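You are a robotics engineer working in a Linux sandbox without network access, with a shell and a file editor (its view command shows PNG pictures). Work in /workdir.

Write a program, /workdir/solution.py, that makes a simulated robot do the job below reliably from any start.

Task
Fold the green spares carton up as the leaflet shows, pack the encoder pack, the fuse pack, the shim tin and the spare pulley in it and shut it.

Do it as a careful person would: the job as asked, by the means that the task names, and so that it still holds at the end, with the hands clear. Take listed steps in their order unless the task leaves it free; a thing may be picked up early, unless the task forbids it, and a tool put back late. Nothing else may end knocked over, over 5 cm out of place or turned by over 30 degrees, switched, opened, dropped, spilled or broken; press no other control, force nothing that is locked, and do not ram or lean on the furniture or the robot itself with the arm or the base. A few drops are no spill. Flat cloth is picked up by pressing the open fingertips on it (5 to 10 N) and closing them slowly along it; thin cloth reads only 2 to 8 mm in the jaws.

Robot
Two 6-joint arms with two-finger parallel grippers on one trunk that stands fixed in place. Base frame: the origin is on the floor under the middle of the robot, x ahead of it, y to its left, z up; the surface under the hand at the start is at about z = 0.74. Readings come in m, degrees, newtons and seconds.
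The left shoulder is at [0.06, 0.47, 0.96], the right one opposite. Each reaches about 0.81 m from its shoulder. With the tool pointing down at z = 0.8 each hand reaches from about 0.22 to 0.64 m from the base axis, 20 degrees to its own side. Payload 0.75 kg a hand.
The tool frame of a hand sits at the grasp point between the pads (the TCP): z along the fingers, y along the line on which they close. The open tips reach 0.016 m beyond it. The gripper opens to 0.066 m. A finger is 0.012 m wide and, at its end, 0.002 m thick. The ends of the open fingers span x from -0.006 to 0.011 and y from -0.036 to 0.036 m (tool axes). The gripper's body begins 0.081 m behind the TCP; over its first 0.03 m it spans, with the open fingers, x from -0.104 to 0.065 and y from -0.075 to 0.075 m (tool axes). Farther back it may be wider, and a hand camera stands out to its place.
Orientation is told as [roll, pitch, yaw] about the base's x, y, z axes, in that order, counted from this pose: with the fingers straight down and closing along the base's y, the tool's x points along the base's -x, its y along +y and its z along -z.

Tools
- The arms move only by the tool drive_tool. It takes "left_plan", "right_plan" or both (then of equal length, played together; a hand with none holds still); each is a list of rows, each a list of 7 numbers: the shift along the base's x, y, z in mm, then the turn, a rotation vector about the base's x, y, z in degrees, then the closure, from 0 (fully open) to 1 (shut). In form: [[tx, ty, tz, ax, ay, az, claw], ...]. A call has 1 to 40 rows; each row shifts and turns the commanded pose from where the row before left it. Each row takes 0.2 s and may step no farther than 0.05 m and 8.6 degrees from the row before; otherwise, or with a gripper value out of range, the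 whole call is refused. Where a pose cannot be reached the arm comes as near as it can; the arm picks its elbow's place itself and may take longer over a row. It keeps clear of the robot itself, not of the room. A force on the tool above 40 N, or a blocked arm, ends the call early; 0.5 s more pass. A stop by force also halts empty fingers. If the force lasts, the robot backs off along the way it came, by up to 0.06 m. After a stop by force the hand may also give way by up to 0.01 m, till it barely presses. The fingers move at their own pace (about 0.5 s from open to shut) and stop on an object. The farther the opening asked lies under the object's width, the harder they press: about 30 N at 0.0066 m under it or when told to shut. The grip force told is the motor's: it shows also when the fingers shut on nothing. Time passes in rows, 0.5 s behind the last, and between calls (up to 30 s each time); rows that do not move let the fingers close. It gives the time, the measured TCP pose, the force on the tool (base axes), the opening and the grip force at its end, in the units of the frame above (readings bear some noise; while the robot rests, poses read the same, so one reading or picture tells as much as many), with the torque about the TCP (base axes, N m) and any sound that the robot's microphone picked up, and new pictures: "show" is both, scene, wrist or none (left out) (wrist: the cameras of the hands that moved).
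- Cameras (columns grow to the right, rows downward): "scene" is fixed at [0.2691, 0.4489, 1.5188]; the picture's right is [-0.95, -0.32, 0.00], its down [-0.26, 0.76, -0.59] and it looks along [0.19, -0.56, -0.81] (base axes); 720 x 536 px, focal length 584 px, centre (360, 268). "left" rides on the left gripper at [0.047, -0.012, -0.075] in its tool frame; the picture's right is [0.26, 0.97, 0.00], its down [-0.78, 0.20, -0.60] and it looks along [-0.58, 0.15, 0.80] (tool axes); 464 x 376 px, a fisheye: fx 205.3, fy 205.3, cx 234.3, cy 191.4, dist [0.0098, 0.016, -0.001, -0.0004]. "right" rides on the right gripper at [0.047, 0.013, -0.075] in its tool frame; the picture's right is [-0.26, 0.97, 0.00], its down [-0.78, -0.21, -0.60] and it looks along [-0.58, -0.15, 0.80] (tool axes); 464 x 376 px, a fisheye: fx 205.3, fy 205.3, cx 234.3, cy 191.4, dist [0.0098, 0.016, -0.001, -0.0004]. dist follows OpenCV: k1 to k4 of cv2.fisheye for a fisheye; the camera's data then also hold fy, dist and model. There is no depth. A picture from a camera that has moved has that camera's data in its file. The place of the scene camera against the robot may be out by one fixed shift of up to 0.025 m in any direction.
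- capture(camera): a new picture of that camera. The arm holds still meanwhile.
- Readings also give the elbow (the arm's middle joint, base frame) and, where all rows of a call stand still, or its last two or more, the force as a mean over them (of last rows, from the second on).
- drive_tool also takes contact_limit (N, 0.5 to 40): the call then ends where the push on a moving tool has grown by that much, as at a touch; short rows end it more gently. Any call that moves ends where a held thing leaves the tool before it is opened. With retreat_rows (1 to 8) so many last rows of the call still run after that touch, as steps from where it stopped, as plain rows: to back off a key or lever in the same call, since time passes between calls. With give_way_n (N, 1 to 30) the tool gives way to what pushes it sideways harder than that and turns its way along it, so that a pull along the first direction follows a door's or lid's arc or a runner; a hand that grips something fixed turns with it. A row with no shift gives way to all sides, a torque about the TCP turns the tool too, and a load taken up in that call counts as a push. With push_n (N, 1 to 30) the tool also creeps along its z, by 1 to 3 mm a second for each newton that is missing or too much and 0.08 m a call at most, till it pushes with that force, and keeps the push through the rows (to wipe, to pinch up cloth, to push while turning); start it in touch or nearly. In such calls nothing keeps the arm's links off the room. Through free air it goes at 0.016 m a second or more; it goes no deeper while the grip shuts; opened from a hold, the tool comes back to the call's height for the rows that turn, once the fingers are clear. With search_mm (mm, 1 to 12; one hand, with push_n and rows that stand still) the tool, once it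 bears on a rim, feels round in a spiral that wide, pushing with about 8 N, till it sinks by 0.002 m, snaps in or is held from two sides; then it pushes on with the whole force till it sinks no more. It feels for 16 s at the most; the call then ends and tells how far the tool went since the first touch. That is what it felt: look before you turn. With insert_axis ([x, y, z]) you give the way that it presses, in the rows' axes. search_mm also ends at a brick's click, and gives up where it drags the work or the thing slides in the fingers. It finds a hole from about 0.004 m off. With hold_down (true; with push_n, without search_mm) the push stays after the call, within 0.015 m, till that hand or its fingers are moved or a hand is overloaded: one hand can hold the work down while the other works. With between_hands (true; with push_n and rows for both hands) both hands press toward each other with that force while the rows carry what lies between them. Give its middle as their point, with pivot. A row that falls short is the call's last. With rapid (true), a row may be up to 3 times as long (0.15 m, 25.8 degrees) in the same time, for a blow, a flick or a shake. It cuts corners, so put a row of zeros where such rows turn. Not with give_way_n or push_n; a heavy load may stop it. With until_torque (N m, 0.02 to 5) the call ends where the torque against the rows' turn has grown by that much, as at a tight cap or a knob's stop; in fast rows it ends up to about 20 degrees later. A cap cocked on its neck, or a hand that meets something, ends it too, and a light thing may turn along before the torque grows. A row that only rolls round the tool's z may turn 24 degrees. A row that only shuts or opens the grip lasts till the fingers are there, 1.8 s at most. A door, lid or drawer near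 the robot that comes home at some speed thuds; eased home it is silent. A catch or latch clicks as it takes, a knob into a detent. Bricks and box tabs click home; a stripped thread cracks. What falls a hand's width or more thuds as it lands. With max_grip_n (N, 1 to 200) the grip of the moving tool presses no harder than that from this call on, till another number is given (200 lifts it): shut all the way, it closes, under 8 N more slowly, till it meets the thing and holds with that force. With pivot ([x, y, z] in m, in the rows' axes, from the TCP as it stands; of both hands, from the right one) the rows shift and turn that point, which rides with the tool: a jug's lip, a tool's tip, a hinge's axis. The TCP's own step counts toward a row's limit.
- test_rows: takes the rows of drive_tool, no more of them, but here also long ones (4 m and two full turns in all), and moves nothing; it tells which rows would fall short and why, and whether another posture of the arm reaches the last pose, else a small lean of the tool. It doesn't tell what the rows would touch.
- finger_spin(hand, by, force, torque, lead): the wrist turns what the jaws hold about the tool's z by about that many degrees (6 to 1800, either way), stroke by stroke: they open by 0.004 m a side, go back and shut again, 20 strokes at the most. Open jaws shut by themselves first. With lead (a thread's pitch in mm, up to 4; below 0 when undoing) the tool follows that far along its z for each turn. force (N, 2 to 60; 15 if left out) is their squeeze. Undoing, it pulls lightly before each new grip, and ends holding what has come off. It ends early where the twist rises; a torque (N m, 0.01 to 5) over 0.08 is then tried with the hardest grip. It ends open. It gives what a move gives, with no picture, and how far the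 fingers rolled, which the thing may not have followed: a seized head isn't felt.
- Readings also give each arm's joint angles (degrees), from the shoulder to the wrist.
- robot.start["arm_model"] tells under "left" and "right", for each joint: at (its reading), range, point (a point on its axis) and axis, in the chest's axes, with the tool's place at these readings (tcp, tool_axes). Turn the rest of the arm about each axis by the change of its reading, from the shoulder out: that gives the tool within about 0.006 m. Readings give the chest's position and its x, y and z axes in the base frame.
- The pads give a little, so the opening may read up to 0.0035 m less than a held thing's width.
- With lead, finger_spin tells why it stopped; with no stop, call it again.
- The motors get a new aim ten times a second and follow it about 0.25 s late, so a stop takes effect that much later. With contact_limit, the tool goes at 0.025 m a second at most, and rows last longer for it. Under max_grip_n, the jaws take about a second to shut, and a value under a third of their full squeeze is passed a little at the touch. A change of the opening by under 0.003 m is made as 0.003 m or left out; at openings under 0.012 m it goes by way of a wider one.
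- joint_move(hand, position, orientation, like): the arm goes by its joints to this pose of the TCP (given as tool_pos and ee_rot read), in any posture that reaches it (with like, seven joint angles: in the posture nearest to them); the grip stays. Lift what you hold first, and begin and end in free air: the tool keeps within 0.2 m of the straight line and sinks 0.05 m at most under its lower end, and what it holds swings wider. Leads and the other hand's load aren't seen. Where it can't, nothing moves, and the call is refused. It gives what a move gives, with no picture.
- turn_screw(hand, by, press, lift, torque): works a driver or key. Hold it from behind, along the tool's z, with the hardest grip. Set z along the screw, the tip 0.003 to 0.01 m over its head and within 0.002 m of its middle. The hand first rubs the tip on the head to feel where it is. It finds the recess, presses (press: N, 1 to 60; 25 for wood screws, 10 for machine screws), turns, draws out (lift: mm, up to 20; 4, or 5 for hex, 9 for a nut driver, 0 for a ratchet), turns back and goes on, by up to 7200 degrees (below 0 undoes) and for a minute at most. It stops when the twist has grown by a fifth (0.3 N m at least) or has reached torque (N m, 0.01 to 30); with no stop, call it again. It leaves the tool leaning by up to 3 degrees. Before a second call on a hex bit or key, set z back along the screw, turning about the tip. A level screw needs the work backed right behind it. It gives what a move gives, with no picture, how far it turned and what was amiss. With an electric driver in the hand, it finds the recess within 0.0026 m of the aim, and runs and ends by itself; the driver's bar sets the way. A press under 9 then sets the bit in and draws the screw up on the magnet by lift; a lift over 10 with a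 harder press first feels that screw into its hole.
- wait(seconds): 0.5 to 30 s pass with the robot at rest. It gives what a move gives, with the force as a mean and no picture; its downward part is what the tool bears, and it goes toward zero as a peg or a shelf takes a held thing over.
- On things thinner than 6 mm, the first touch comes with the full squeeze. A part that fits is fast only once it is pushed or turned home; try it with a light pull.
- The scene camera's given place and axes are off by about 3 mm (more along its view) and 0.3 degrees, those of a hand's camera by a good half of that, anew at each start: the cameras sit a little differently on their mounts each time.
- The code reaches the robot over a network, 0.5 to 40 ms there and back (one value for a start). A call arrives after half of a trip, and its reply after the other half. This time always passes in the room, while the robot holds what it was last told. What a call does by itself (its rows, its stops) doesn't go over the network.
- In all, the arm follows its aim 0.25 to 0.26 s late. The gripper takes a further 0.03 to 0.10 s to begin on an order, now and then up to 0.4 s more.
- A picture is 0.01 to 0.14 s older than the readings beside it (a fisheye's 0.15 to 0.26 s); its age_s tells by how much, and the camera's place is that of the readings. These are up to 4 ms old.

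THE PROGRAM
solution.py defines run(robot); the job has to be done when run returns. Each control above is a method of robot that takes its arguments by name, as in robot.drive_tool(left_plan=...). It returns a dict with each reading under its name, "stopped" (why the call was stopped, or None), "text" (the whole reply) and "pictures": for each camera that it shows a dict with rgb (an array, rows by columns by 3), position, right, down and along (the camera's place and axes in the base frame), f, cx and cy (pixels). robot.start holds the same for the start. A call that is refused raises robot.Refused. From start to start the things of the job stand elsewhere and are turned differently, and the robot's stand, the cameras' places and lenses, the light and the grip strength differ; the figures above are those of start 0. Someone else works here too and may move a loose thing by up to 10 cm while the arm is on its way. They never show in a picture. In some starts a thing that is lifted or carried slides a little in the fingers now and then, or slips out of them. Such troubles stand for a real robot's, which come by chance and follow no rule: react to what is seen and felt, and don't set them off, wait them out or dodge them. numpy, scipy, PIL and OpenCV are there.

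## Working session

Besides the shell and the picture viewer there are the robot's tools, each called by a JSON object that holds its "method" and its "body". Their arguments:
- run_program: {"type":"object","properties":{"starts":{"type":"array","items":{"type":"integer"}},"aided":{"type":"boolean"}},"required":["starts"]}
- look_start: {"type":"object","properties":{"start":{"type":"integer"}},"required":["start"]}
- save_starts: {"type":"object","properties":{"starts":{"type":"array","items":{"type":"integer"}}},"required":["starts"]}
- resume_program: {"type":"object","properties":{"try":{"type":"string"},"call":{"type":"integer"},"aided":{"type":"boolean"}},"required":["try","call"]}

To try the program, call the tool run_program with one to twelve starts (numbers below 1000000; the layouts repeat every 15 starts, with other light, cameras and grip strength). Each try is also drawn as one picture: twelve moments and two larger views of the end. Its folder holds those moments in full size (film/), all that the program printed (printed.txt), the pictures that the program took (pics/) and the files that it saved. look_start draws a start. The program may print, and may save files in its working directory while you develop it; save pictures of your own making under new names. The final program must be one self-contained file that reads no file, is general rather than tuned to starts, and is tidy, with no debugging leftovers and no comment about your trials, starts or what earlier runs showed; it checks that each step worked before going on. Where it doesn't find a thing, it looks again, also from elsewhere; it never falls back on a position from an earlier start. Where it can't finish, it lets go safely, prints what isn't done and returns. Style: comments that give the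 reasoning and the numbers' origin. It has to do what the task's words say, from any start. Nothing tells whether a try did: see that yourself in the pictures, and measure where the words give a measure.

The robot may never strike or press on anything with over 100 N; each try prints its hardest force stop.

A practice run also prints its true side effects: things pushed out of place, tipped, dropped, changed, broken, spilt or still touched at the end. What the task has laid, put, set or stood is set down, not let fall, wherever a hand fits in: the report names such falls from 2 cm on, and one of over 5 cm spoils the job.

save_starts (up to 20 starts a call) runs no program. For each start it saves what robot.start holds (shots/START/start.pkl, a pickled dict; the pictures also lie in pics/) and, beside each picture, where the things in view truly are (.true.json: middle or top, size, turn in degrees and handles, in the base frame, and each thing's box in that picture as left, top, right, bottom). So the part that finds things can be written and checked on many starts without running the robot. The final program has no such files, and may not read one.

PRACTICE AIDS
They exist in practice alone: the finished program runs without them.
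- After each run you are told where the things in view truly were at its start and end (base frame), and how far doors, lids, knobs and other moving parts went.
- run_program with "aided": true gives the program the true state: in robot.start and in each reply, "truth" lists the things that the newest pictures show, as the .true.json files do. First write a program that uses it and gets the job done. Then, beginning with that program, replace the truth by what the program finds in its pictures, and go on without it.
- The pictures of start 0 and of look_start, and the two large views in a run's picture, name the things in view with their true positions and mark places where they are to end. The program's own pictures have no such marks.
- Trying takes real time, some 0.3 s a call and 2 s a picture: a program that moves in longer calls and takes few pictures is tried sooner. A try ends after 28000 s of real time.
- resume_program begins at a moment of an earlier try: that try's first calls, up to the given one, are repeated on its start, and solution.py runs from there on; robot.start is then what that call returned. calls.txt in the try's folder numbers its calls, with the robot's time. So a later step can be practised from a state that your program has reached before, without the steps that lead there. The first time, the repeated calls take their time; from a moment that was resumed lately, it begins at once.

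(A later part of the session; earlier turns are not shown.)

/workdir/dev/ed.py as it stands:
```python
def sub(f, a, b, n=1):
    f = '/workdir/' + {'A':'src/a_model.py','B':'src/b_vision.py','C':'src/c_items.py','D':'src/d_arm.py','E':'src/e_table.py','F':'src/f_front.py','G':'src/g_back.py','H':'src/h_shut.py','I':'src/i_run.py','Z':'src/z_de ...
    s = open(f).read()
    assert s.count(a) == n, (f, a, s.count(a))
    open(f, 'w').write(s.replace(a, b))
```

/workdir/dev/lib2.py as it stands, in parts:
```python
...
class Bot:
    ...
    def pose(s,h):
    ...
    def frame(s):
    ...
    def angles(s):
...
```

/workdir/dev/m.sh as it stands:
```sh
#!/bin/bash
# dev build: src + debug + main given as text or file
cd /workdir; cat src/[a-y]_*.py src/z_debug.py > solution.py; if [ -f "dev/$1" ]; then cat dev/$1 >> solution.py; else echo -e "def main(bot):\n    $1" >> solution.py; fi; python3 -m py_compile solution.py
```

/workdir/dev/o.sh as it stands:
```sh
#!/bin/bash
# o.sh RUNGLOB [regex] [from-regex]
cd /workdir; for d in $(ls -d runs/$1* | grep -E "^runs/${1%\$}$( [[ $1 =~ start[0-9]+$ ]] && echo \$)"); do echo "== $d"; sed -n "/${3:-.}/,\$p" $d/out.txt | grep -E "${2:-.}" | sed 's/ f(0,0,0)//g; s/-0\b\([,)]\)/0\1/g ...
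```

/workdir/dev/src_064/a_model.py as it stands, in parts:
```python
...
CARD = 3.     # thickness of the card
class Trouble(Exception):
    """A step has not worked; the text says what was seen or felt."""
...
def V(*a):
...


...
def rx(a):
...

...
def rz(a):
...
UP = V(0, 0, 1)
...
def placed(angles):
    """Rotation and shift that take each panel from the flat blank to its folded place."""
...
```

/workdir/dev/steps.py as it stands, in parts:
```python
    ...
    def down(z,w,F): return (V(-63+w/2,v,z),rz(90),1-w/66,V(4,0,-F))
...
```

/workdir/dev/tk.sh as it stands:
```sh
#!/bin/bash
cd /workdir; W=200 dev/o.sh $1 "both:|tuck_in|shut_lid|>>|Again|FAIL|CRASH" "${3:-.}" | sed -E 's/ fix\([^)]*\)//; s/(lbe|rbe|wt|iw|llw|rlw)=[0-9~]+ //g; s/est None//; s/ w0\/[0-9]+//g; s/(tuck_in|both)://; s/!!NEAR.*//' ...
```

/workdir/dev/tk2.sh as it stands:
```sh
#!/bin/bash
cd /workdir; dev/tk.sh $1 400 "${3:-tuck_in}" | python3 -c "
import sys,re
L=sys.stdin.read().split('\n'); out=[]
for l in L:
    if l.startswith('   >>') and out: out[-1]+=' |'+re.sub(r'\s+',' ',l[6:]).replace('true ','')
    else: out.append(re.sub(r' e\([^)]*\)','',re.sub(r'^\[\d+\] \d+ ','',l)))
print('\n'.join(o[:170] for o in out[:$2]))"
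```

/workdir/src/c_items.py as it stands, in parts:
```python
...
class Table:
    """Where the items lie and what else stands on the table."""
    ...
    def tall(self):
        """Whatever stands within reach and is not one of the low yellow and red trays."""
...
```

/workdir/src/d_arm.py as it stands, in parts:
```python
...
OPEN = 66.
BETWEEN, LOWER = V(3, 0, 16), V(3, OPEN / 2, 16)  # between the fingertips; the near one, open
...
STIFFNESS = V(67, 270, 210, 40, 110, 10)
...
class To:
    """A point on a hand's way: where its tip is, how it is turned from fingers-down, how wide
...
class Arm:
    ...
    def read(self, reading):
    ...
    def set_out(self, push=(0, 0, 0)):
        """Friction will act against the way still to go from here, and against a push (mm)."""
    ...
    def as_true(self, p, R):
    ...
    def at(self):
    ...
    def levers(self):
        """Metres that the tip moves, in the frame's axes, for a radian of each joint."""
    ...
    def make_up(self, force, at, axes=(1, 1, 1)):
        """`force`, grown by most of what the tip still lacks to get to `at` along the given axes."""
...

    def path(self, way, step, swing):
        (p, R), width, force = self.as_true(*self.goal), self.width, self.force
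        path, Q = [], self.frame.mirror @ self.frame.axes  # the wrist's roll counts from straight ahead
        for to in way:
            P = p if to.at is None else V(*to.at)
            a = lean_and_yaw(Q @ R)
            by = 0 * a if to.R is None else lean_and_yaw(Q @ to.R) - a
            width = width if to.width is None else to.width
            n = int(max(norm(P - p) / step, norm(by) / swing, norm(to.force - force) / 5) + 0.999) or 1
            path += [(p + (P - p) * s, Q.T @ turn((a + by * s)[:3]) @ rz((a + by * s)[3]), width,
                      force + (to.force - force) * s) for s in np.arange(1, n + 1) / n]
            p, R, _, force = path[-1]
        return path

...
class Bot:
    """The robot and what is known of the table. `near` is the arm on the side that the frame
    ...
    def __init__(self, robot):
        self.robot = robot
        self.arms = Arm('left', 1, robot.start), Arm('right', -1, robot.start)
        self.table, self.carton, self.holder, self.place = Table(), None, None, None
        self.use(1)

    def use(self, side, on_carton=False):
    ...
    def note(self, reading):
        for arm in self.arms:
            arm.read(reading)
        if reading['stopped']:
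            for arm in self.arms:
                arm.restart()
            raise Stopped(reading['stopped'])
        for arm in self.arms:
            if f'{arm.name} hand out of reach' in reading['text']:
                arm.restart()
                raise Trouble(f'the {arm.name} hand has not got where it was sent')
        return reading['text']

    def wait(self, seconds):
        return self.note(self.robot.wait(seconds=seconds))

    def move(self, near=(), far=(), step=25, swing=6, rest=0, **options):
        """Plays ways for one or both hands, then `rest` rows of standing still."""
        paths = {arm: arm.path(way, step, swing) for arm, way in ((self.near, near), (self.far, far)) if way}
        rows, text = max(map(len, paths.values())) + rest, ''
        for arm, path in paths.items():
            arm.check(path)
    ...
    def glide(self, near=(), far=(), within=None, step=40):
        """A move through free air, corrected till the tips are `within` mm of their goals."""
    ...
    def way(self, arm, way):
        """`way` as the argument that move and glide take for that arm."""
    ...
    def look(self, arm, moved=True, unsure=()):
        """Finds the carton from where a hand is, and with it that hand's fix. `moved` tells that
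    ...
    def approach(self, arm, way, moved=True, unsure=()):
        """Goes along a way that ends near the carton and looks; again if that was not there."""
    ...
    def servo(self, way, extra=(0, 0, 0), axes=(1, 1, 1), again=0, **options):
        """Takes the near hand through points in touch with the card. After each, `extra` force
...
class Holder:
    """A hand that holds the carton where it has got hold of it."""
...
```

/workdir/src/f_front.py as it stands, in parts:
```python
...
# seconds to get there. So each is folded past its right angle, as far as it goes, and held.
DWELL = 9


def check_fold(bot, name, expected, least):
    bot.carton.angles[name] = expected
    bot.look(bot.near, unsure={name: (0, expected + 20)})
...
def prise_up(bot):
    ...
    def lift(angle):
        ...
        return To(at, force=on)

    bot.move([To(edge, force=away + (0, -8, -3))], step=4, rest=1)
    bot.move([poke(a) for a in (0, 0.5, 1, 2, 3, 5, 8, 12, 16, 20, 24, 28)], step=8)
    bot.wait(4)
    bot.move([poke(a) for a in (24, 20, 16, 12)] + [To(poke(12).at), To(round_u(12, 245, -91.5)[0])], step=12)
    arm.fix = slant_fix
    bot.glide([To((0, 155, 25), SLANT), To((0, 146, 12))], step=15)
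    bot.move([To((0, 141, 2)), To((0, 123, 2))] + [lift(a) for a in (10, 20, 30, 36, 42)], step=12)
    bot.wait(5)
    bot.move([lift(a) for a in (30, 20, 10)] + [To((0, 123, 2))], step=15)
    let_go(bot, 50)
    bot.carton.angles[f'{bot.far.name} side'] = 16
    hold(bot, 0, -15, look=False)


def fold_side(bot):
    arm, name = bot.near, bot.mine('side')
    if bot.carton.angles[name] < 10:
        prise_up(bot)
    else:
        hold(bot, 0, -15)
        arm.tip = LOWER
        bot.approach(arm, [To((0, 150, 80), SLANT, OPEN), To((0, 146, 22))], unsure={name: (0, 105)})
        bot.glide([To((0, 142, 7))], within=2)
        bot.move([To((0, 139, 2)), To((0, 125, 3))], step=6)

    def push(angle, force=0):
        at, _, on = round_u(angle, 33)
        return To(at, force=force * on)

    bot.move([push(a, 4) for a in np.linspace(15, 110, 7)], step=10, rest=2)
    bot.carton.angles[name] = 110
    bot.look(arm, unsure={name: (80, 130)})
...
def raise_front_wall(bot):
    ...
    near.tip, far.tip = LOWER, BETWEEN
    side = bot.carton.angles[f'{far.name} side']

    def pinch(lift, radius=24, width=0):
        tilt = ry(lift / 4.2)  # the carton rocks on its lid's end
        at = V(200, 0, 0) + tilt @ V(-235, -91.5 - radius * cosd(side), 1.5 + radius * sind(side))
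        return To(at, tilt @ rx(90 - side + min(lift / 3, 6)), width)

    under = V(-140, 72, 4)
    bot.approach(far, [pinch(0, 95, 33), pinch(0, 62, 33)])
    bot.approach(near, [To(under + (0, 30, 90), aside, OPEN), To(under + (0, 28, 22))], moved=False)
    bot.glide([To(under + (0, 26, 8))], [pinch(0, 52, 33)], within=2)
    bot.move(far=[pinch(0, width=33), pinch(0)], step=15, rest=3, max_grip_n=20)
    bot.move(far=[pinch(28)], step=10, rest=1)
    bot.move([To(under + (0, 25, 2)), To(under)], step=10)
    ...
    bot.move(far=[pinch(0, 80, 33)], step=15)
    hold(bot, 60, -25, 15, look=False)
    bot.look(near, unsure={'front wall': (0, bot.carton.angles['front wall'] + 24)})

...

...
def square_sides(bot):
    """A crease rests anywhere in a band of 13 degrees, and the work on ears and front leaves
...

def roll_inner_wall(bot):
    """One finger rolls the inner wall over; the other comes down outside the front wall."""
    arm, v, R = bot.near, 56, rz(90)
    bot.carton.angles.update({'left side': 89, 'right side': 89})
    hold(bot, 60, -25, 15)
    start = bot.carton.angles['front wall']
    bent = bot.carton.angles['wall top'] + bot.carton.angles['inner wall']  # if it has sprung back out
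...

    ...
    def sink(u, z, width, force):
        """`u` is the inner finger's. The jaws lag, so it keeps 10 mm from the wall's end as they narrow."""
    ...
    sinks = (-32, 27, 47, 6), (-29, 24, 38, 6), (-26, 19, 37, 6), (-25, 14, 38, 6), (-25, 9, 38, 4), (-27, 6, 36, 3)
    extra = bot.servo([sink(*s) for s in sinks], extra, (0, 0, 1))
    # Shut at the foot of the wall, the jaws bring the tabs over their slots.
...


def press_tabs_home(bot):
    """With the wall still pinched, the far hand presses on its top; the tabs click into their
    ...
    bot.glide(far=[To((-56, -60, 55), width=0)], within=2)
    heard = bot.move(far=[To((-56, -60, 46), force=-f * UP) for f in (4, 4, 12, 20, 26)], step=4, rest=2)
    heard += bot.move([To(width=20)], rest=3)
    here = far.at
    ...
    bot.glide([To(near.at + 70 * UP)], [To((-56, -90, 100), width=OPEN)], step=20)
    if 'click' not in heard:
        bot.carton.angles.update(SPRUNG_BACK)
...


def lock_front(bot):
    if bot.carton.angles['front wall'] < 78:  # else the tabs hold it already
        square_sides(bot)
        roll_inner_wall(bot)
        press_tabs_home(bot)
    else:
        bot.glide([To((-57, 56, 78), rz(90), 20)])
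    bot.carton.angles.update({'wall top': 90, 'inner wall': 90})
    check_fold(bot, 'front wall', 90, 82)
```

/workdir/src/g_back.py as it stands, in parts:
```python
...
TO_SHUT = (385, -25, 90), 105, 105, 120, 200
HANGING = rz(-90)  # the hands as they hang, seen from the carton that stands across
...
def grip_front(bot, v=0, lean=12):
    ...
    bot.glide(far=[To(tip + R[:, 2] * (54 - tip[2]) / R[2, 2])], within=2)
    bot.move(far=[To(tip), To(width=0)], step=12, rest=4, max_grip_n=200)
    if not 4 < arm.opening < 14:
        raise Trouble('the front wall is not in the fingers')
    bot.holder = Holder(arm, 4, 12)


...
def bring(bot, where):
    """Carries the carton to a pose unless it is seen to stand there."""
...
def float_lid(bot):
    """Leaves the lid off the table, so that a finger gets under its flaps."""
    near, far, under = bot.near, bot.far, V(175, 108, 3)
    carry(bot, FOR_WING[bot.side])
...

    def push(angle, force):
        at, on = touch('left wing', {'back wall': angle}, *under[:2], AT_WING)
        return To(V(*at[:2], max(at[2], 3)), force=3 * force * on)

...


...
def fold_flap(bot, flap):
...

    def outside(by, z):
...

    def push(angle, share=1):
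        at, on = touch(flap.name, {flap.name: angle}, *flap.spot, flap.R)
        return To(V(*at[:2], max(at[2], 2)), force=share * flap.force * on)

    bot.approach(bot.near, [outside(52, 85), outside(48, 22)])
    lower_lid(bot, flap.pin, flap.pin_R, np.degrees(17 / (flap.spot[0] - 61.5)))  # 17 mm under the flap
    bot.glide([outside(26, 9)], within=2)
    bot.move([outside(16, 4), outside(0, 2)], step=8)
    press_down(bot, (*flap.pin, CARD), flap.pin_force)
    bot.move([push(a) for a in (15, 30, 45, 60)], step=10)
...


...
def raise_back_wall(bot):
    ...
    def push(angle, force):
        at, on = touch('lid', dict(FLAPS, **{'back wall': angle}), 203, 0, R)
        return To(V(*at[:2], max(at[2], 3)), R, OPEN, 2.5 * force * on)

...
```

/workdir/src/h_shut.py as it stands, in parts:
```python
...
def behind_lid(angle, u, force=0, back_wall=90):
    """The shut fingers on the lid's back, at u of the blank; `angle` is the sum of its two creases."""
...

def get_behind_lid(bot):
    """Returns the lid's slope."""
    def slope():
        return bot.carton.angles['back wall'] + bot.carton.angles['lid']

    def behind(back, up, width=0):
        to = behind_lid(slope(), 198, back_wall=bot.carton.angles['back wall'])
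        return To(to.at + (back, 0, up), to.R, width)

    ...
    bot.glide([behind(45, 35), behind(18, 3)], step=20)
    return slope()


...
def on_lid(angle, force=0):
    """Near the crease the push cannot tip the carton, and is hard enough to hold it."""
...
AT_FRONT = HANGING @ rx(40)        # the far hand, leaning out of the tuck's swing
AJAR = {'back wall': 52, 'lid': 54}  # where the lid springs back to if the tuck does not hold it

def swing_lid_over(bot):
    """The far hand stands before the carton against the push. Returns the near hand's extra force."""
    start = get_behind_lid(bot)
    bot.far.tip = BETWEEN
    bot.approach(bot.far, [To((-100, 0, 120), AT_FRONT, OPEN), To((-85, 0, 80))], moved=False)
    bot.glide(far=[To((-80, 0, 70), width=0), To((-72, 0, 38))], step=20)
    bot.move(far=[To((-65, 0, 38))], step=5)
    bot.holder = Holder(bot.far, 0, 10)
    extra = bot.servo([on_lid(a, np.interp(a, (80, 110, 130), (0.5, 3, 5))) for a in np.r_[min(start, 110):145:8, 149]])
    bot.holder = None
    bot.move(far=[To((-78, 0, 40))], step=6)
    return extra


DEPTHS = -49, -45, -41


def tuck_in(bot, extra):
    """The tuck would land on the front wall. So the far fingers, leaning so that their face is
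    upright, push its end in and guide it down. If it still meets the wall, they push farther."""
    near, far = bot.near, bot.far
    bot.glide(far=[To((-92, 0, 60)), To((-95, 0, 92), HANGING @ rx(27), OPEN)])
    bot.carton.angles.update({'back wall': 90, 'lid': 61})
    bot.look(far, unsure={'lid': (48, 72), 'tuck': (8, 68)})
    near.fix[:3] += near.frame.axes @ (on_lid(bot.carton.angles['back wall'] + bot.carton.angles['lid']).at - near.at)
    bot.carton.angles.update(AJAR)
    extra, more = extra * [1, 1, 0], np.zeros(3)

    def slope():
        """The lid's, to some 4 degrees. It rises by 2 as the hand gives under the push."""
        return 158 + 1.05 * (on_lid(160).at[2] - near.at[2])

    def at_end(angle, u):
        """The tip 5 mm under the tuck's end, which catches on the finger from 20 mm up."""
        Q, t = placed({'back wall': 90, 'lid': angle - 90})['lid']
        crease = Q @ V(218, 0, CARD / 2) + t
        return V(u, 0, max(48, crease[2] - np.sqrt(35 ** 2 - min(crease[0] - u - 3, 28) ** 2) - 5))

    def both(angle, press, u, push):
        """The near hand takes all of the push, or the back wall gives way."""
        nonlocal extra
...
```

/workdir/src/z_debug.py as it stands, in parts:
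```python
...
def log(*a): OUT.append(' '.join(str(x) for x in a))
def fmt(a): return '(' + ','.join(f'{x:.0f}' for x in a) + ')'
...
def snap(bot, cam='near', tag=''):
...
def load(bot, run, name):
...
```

View /tmp/m.png

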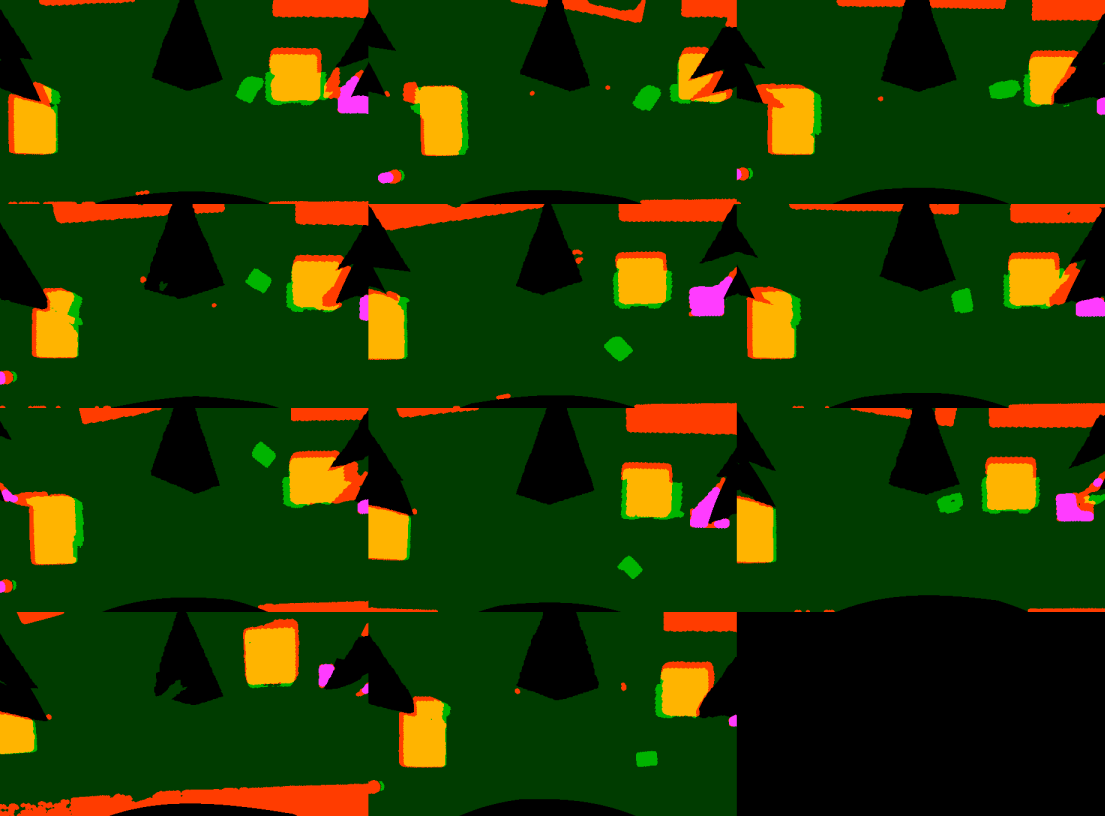

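```bash
cd /workdir; python3 - <<'E'
exec(open('/workdir/dev/ed.py').read())
# heights for slipping under
sub('F',"""DWELL = 9

""","""DWELL = 9
# A slanted fingertip meets the table at a height of 3 +- 2 mm, and jams if it is pushed along it.
SKIM = 6

""")
sub('F',"bot.move([To((0, 141, 2)), To((0, 123, 2))] + [lift(a)","bot.move([To((0, 141, SKIM)), To((0, 123, SKIM))] + [lift(a)")
sub('F',"+ [To((0, 123, 2))], step=15)","+ [To((0, 123, SKIM))], step=15)")
sub('F',"bot.glide([To((0, 142, 7))], within=2)","bot.glide([To((0, 143, 9))], within=2)")
sub('F',"bot.move([To((0, 139, 2)), To((0, 125, 3))], step=6)","bot.move([To((0, 139, SKIM - 1)), To((0, 125, SKIM))], step=6)")
sub('F',"under = V(-140, 72, 4)","under = V(-140, 72, SKIM + 2)")
sub('F',"['front wall'] + 24)","['front wall'] + 27)")
sub('G',"V(175, 108, 3)","V(175, 108, SKIM + 1)")
sub('G',"max(at[2], 3)), force=3 * force","max(at[2], SKIM)), force=3 * force")
sub('G',"max(at[2], 2)), force=share","max(at[2], SKIM)), force=share")
sub('G',"max(at[2], 3)), R, OPEN","max(at[2], SKIM)), R, OPEN")
sub('G',"np.degrees(17 / (flap.spot[0] - 61.5)))  # 17 mm under the flap","np.degrees(21 / (flap.spot[0] - 61.5)))  # 21 mm under the flap")
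sub('G',"""    bot.glide([outside(26, 9)], within=2)
    bot.move([outside(16, 4), outside(0, 2)], step=8)
""","""    bot.glide([outside(26, 11)], within=2)
    bot.move([outside(16, SKIM + 1), outside(0, SKIM)], step=8)
    if (bot.near.at - outside(0, SKIM).at) @ out > 7:
        raise Trouble(f'the finger does not get under the {flap.name}')
""")
# clicks and the pinch
sub('D',"self.table, self.carton, self.holder, self.place = Table(), None, None, None","self.table, self.carton, self.holder, self.place = Table(), None, None, None\n        self.clicked = False")
sub('D',"""            arm.read(reading)
        if reading['stopped']:""","""            arm.read(reading)
        self.clicked |= 'click' in reading['text']
        if reading['stopped']:""")
sub('D',"""                raise Trouble(f'the {arm.name} hand has not got where it was sent')
        return reading['text']
""","""                raise Trouble(f'the {arm.name} hand has not got where it was sent')
        return reading['text']

    def pinch(self, arm, way, what):
        \"\"\"Shuts a hand on the double front wall. The jaws are sometimes late.\"\"\"
        self.move(**self.way(arm, way), step=12, rest=4, max_grip_n=200)
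        if arm.opening > 11:
            self.wait(1.5)
        if not 4 < arm.opening < 14:
            raise Trouble(f'the {what} is not in the fingers')
""")
s=open('src/f_front.py').read()
a=s.index("    extra = bot.servo([sink(*s)"); b=s.index("def press_tabs_home")
s=s[:a]+'''    return bot.servo([sink(*s) for s in sinks], extra, (0, 0, 1))


'''+s[b:]
a=s.index("def lock_front")
s=s[:a]+'''def lock_front(bot):
    arm = bot.near
    if bot.carton.angles['front wall'] < 78:
        bot.clicked = False
        square_sides(bot)
        press = roll_inner_wall(bot)
        foot = To((arm.at[0] - 14, PINCHED_AT, 5), width=0, force=press)
    else:  # after a mishap, with the inner wall jammed on the base or already home
        arm.tip, foot = BETWEEN, To((-58, PINCHED_AT, 6), width=0)
        bot.carton.angles.update({'wall top': 80, 'inner wall': 100})
        bot.approach(arm, [To((-58, PINCHED_AT, 105), rz(90), 40), To((-58, PINCHED_AT, 75))])
        bot.glide([To((-58, PINCHED_AT, 54))], within=2)
        bot.move([To(foot.at)], step=8)
    bot.pinch(arm, [foot], 'double wall')  # at its foot, the jaws bring the tabs over their slots
    bot.carton.pose[:2] += arm.frame.axes[:2, 0] * (arm.at[0] + 63 - arm.opening / 2)
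    bot.use(bot.side, on_carton=True)
    press_tabs_home(bot)
    bot.carton.angles.update({'wall top': 90, 'inner wall': 90})
    check_fold(bot, 'front wall', 90, 82)
'''
open('src/f_front.py','w').write(s)
sub('F',"""hold


def roll_inner_wall(bot):
    \"\"\"One finger rolls the inner wall over; the other comes down outside the front wall.\"\"\"
    arm, v, R = bot.near, 56, rz(90)""","""hold
PINCHED_AT = 56  # v of a tab


def roll_inner_wall(bot):
    \"\"\"One finger rolls the inner wall over; the other comes down outside the front wall.
    Returns the force that keeps them down.\"\"\"
    arm, v, R = bot.near, PINCHED_AT, rz(90)""")
sub('F',"    heard = bot.move(far=[To((-56, -60, 46)","    bot.move(far=[To((-56, -60, 46)")
sub('F',"    heard += bot.move([To(width=20)]","    bot.move([To(width=20)]")
sub('F',"if 'click' not in heard:","if not bot.clicked:")
sub('G',"""    bot.move(far=[To(tip), To(width=0)], step=12, rest=4, max_grip_n=200)
    if not 4 < arm.opening < 14:
        raise Trouble('the front wall is not in the fingers')
""","""    bot.pinch(arm, [To(tip), To(width=0)], 'front wall')
""")

s=open('src/h_shut.py').read()
a=s.index('def swing_lid_over')
s=s[:a]+'''def swing_lid_over(bot):
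    """The far hand stands before the carton against the push. The tuck ends 30 mm over the wall."""
    start = get_behind_lid(bot)
    bot.far.tip = BETWEEN
    bot.approach(bot.far, [To((-100, 0, 120), AT_FRONT, OPEN), To((-85, 0, 80))], moved=False)
    bot.glide(far=[To((-80, 0, 70), width=0), To((-72, 0, 38))], step=20)
    bot.move(far=[To((-65, 0, 38))], step=5)
    bot.holder = Holder(bot.far, 0, 10)
    bot.servo([on_lid(a, np.interp(a, (80, 110, 130), (0.5, 3, 5))) for a in np.r_[min(start, 110):143:8, 147]])
    bot.holder = None
    bot.move(far=[To((-78, 0, 40))], step=6)


def under_tuck(slope, u):
    """The far tip at u, 6 mm lower than the tuck's end, which catches on a finger from 20 mm up."""
    Q, t = placed({'back wall': 90, 'lid': slope - 90})['lid']
    crease = Q @ V(218, 0, CARD / 2) + t
    return V(u, 0, max(48, crease[2] - np.sqrt(35 ** 2 - min(crease[0] - u - 3, 28) ** 2) - 6))


class Tucking:
    """The tuck would land on the front wall. So the far fingers, leaning so that their face is
    upright, push its end in and guide it down. The near hand counts from where it was when the
    lid was measured, and has to stay over the lid's arc, or it takes the carton along."""

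    def __init__(self, bot):
        self.bot, near = bot, bot.near
        bot.glide(far=[To((-92, 0, 60)), To((-95, 0, 92), HANGING @ rx(27), OPEN)])
        bot.carton.angles.update({'back wall': 90, 'lid': 59})
        bot.look(bot.far, unsure={'lid': (46, 72), 'tuck': (8, 68)})
        self.start = bot.carton.angles['back wall'] + bot.carton.angles['lid']
        self.goal, self.at = (at - on_lid(self.start).at for at in (near.as_true(*near.goal)[0], near.at))
        self.force, self.extra, self.more = near.force, np.zeros(3), np.zeros(3)
        bot.carton.angles.update(AJAR)

    def slope(self):
        return self.start + 1.05 * ((on_lid(self.start).at + self.at) - self.bot.near.at)[2]

    def step(self, slope, press, u, push):
        """Moves both hands; the near one takes the far one's push. Returns the far one's goal."""
        near, face = self.bot.near, under_tuck((slope + self.slope()) / 2, u)
        self.bot.far.set_out()
        self.bot.move([To(on_lid(slope).at + self.goal, force=self.force + self.extra - (0.8 * push, 0, press))],
                      [To(face, force=self.more + (push, 0, 0))], step=5)
        self.extra += near.sway(on_lid(self.slope()).at + self.at)
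        snap(self.bot, 'far', f'{fmt(self.extra)} {fmt(self.more)} {self.slope():.0f}')
        return face

    def push_in(self, slope, *steps):
        for u, push in steps:
            self.more = self.bot.far.make_up(self.more, self.step(slope, 0, u, push), (1, 1, 0))

    def lid_goes_down(self, u):
        """Once the tuck is in, the fingers make way for the lid."""
        press = 0
        while press < 14 and (before := self.slope()) < 174:
            self.step(before + 6, press, u - max(0, before - 166), 4)
            press += 4 * (self.slope() < before + 2)
        return self.slope() >= 174


def tuck_in(bot):
    """If the tuck still meets the wall, the lid is let up again and the fingers push farther."""
    swing_lid_over(bot)
    hands = Tucking(bot)
    bot.glide(far=[To(width=0), To(), To(under_tuck(hands.start, -88)), To(under_tuck(hands.start, -77))],
              within=2, step=15)
    hands.push_in(hands.start, (-70, 0), (-65, 1), (-60, 2.5))
    for u in DEPTHS:  # the wall's inner face is at -53
        hands.push_in(hands.start, (u - 5, 4), (u, 4), (u, 4))
        if hands.lid_goes_down(u - 1):
            break
        hands.step(hands.start, -4, u - 1, 4)
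    else:
        raise Trouble('the tuck does not go behind the front wall')
    bot.move([on_lid(177, 6)], [To(bot.far.at + (-9, 0, 5)), To((-78, 0, 54))], step=4)
    snap(bot, 'far')


DEPTHS = -48, -44, -41


def shut_lid(bot):
    if lid_slope(bot) < 165:
        bring(bot, TO_SHUT)
        tuck_in(bot)
    else:  # the tuck is in already
        bot.near.tip = BETWEEN
        bot.approach(bot.near, [To(on_lid(180).at + up * UP, on_lid(180).R, OPEN) for up in (70, 45)])
        bot.glide([To(on_lid(180).at + 20 * UP, width=0), To(), To()], within=2)
    bot.near.set_out(-5 * UP)
    bot.move([on_lid(180, 6), on_lid(185, 10)], step=4, rest=2)
    snap(bot, 'far')
    bot.wait(DWELL)
    bot.move([on_lid(182), To(on_lid(180).at + 25 * UP)], step=4)
    bot.carton.angles.update({'back wall': 88, 'lid': 90, 'tuck': 90})
    bot.glide([To((110, 0, 120), width=OPEN)], [To((-120, 0, 90), AT_FRONT, OPEN)])
    bot.wait(DWELL)
    bot.look(bot.far, unsure={'lid': (30, 96)})
    if lid_slope(bot) < 165:
        bot.carton.angles.update(AJAR, tuck=68)
    if lid_slope(bot) < 177:
        raise Trouble('the lid has not stayed shut')
'''
open('src/h_shut.py','w').write(s)
sub('H','''def get_behind_lid(bot):
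    """Returns the lid's slope."""
    def slope():
        return bot.carton.angles['back wall'] + bot.carton.angles['lid']

    def behind(back, up, width=0):
        to = behind_lid(slope(), 198''','''def lid_slope(bot):
    return bot.carton.angles['back wall'] + bot.carton.angles['lid']


def get_behind_lid(bot):
    """Returns the lid's slope."""
    def behind(back, up, width=0):
        to = behind_lid(lid_slope(bot), 198''')
sub('H',"    return slope()\n","    return lid_slope(bot)\n")
sub('H',"self.start = bot.carton.angles['back wall'] + bot.carton.angles['lid']","self.start = lid_slope(bot)")
sub('D','''    def path(self, way''','''    def sway(self, at):
        """The same for the waist alone, which is soft and has next to no friction."""
        lever = self.levers()[:, 0]
        return 0.8 * STIFFNESS[0] * lever * (lever @ (at - self.at) / 1000) / (lever @ lever) ** 2

    def path(self, way''')
E
grep -h "shut_lid:198[68] r\|shut_lid:19[0-9]* r m" runs/07[01]*/out.txt runs/068*/out.txt | sed -E 's/.*(bw=[0-9~]+) (l=[0-9~]+).*/\1 \2/' | tr '\n' ';'; python3 - <<'E'
import pickle,glob
for d in sorted(glob.glob('/workdir/runs/07[01]*')+glob.glob('/workdir/runs/068*')):
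    P=pickle.load(open(d+'/log.pkl','rb'))
E
dev/m.sh "job(bot, tries=2)"
```

```text
bw=87 l=96~92;bw=87 l=94;bw=86 l=88;bw=87 l=96~91;bw=87 l=96~91;bw=87 l=96~91;
```

{"method": "resume_program", "body": {"try": "064_start13", "call": 519, "aided": true}}

```text
start 13: the program ran to its end; ended at 1021 s after 63 calls; force stops 0; side effects: none; picture: runs/072_start13/film.png
truly, at the start (base frame, m): green spares carton middle [0.401, -0.005, 0.741], turned -90.0 degrees; encoder pack middle [0.282, 0.165, 0.749], turned -58.0 degrees; green spares carton inside top [0.403, -0.005, 0.743], turned -90.0 degrees; fuse pack middle [0.343, -0.231, 0.749], turned -85.0 degrees; shim tin middle [0.512, -0.162, 0.749], turned 178.0 degrees; spare pulley middle [0.508, 0.212, 0.748], turned -80.0 degrees; green spares carton left front ear middle [0.315, 0.108, 0.741], turned to -0.0 degrees (shut 90.0, open 0.0); green spares carton left side middle [0.4, 0.109, 0.741], turned to 0.0 degrees (shut 90.0, open 0.0); green spares carton front wall middle [0.318, -0.005, 0.741], turned to -0.0 degrees (shut 90.0, open 0.0); green spares carton wall top middle [0.293, -0.005, 0.741], turned to -0.0 degrees (shut 90.0, open 0.0); green spares carton inner wall middle [0.269, -0.005, 0.741], turned to 0.0 degrees (shut 90.0, open 0.0); green spares carton left back ear middle [0.483, 0.109, 0.741], turned to 0.0 degrees (shut 90.0, open 0.0); green spares carton right front ear middle [0.316, -0.118, 0.741], turned to -0.0 degrees (shut 90.0, open 0.0); green spares carton right side middle [0.402, -0.118, 0.741], turned to 0.0 degrees (shut 90.0, open 0.0); yellow tray middle [0.405, 0.32, 0.752], turned -180.0 degrees; green spares carton back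 wall middle [0.484, -0.004, 0.741], turned to -0.0 degrees (shut 90.0, open 0.0)
truly, at the end (base frame, m): green spares carton inside top [0.39, -0.023, 0.743], turned -3.0 degrees; green spares carton wall top middle [0.388, -0.083, 0.785], turned to 81.8 degrees (shut 90.0, open 0.0); green spares carton front wall middle [0.388, -0.086, 0.763], turned to 89.4 degrees (shut 90.0, open 0.0); green spares carton inner wall middle [0.388, -0.079, 0.764], turned to 97.2 degrees (shut 90.0, open 0.0); green spares carton lid flap middle [0.388, -0.074, 0.765], turned to 85.5 degrees (shut 90.0, open 0.0); yellow tray middle [0.405, 0.32, 0.752], turned -180.0 degrees; scrap tray middle [0.505, -0.32, 0.754], turned -90.0 degrees; green spares carton back wall middle [0.393, 0.038, 0.763], turned to 87.3 degrees (shut 90.0, open 0.0); green spares carton lid middle [0.391, -0.017, 0.783], turned to 94.0 degrees (shut 90.0, open 0.0); green spares carton right side middle [0.481, -0.028, 0.763], turned to 91.7 degrees (shut 90.0, open 0.0); green spares carton left lid wing middle [0.305, -0.016, 0.767], turned to 95.6 degrees (shut 90.0, open 0.0); green spares carton left side middle [0.3, -0.02, 0.763], turned to 91.7 degrees (shut 90.0, open 0.0); green wheel middle [0.455, -0.48, 0.901], turned -90.0 degrees; roller spacer middle [0.455, -0.48, 0.92], turned -90.0 degrees; roller bearing middle [0.455, -0.48, 0.937], turned -90.0 degrees; orange wheel middle [0.455, -0.48, 0.863], turned -90.0 degrees
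truly, parts that move: green spares carton left front ear turns from 90 (shut) to 0 (open) degrees: -0 at the start, -0 to -0 on the way, -0 at the end; green spares carton left side turns from 90 (shut) to 0 (open) degrees: 0 at the start, 0 to 91.7 on the way, 91.7 at the end; green spares carton front wall turns from 90 (shut) to 0 (open) degrees: -0 at the start, -0 to 89.4 on the way, 89.4 at the end; green spares carton wall top turns from 90 (shut) to 0 (open) degrees: -0 at the start, -0 to 81.8 on the way, 81.8 at the end; green spares carton inner wall turns from 90 (shut) to 0 (open) degrees: 0 at the start, 0 to 97.2 on the way, 97.2 at the end; green spares carton left back ear turns from 90 (shut) to 0 (open) degrees: 0 at the start, 0 to 91.3 on the way, 90.2 at the end; green spares carton right front ear turns from 90 (shut) to 0 (open) degrees: -0 at the start, -0 to -0 on the way, -0 at the end; green spares carton right side turns from 90 (shut) to 0 (open) degrees: 0 at the start, 0 to 91.7 on the way, 91.7 at the end
```

```bash
cd /workdir; sed -i 's/"both:|tuck_in|shut_lid|>>|Again|FAIL|CRASH"/"step:|__init__|swing_lid|tuck_in|shut_lid|>>|Again|FAIL|CRASH"/; s/(tuck_in|both):/(tuck_in|step|__init__):/' dev/tk.sh; dev/tk2.sh 072 40 swing_lid | tail -24
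```

```text
[944] swing_lid_over:1945 L(23,2,86) f(-3,-1,-4) F(7,6,4) R(-65,1,35) f(0,1,0) F(-5,6,2) 
[944] swing_lid_over:1945 L(18,2,80) f(-2,-1,-4) F(8,7,5) R(-65,1,35) f(-1,0,0) F(-4,5,3) 
[945] swing_lid_over:1945 L(16,2,76) f(-2,-2,-4) F(8,5,4) R(-65,1,35) f(-1,0,0) F(-4,5,3) 
[946] swing_lid_over:1947 R(-77,0,40) F(5,-6,-6) 
R(-95,-1,93) F(-1,0,-5) w66/0  |#2 1966 r m0.73 (387,-21,88) est (1.5,-0.5,0.2) bw=91 l=61 lf=65
R(-78,1,71) F(-4,4,2) 
L(13,3,76) f(-2,-2,-4) F(6,4,3) R(-70,0,72) F(-5,5,0)  |#3 (0,0,0) (0,0,0) 151 (387,-22,88) bw=91 l=61 lf=65
L(13,3,76) f(-3,-2,-4) F(7,6,4) R(-66,-1,67) f(1,0,0) F(-7,4,2)  |#4 (0,0,0) (0,0,0) 151 (387,-22,88) bw=91 l=61 lf=73
L(13,3,76) f(-4,-2,-4) F(7,4,4) R(-61,-1,63) f(3,0,0) F(-9,4,2)  |#5 (0,0,0) (0,0,0) 151 (387,-22,88) bw=91 l=61 lf=84
L(12,3,77) f(-6,-2,-4) F(9,5,6) R(-52,-1,59) f(5,0,0) F(-9,3,0)  |#6 (0,0,0) (1,0,0) 151 (387,-23,88) bw=91 l=60 lf=102
L(12,3,77) f(-6,-2,-4) F(9,4,6) R(-48,-1,58) f(4,1,0) F(-10,5,-1)  |#7 (0,0,0) (0,1,0) 151 (387,-23,88) bw=91 l=60 lf=109
L(12,3,77) f(-5,-2,-4) F(8,5,5) R(-47,0,59) f(4,1,0) F(2,-8,-5)  |#8 (0,0,0) (0,1,0) 150 (387,-23,88) bw=91 l=60 lf=110
L(9,3,76) f(-5,-2,-4) F(9,7,7) R(-48,1,56) f(3,2,0) F(-3,-1,1)  |#9 (0,-1,0) (-1,2,0) 152 (387,-25,87) bw=91 l=61 lf=114
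L(8,3,73) f(-5,-2,-8) F(6,3,8) R(-49,2,51) f(3,2,0) F(-1,-2,2)  |#10 (1,-1,0) (-1,2,0) 155 (387,-26,87) bw=89 l=66 lf=113
L(8,3,70) f(-5,-3,-8) F(8,6,9) R(-49,2,47) f(3,2,0) F(-3,-2,1)  |#11 (1,-1,0) (-1,2,0) 158 (387,-26,87) bw=88 l=71 lf=112
L(6,2,69) f(-5,-3,-8) F(7,5,11) R(-51,1,46) f(3,2,0) F(-4,-1,-4)  |#12 (1,-1,0) (-1,2,0) 159 (387,-26,87) bw=90 l=70 lf=111
L(8,2,64) f(-5,-3,-12) F(3,2,9) R(-51,2,46) f(3,2,0) F(0,-5,-5)  |#13 (1,-1,0) (-1,2,0) 165 (388,-26,87) bw=86 l=79 lf=108
L(9,2,57) f(-5,-3,-12) F(7,3,10) R(-52,0,46) f(3,2,0) F(-8,3,-4)  |#14 (1,-1,0) (-1,2,0) 171 (388,-23,87) bw=86 l=85 lf=102
L(9,3,46) f(-5,-2,-12) F(5,4,8) R(-50,4,48) f(3,2,0) F(4,-5,-6)  |#15 (0,0,0) (-1,2,0) 183 (389,-21,87) bw=87 l=96 lf=84
L(6,2,46) f(0,0,-6) F(9,8,8) R(-78,-1,54) F(6,-6,-5)  |#16 (389,-22,87) bw=91 l=93 lf=88
[965] shut_lid:2028 L(4,0,46) f(1,0,-10) F(7,5,19)  |#17 (390,-24,87) bw=91 l=93 lf=88
[977] shut_lid:2031 L(4,0,71) F(-1,-1,-5) 
[978] shut_lid:2033 L(110,0,119) F(-6,-8,-4) w66/0 R(-120,-1,89) F(3,-6,-5) w66/0  |#18 shut_lid:2035 r m0.91 (390,-24,87) est (2.4,-2.0,0.0) bw=87 l=94 lf=86~90 |#19 end
```

```bash
cd /workdir; dev/m.sh "job(bot)"; rm -rf dev/src_072; cp -r src dev/src_072
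```

```text
(no output)
```

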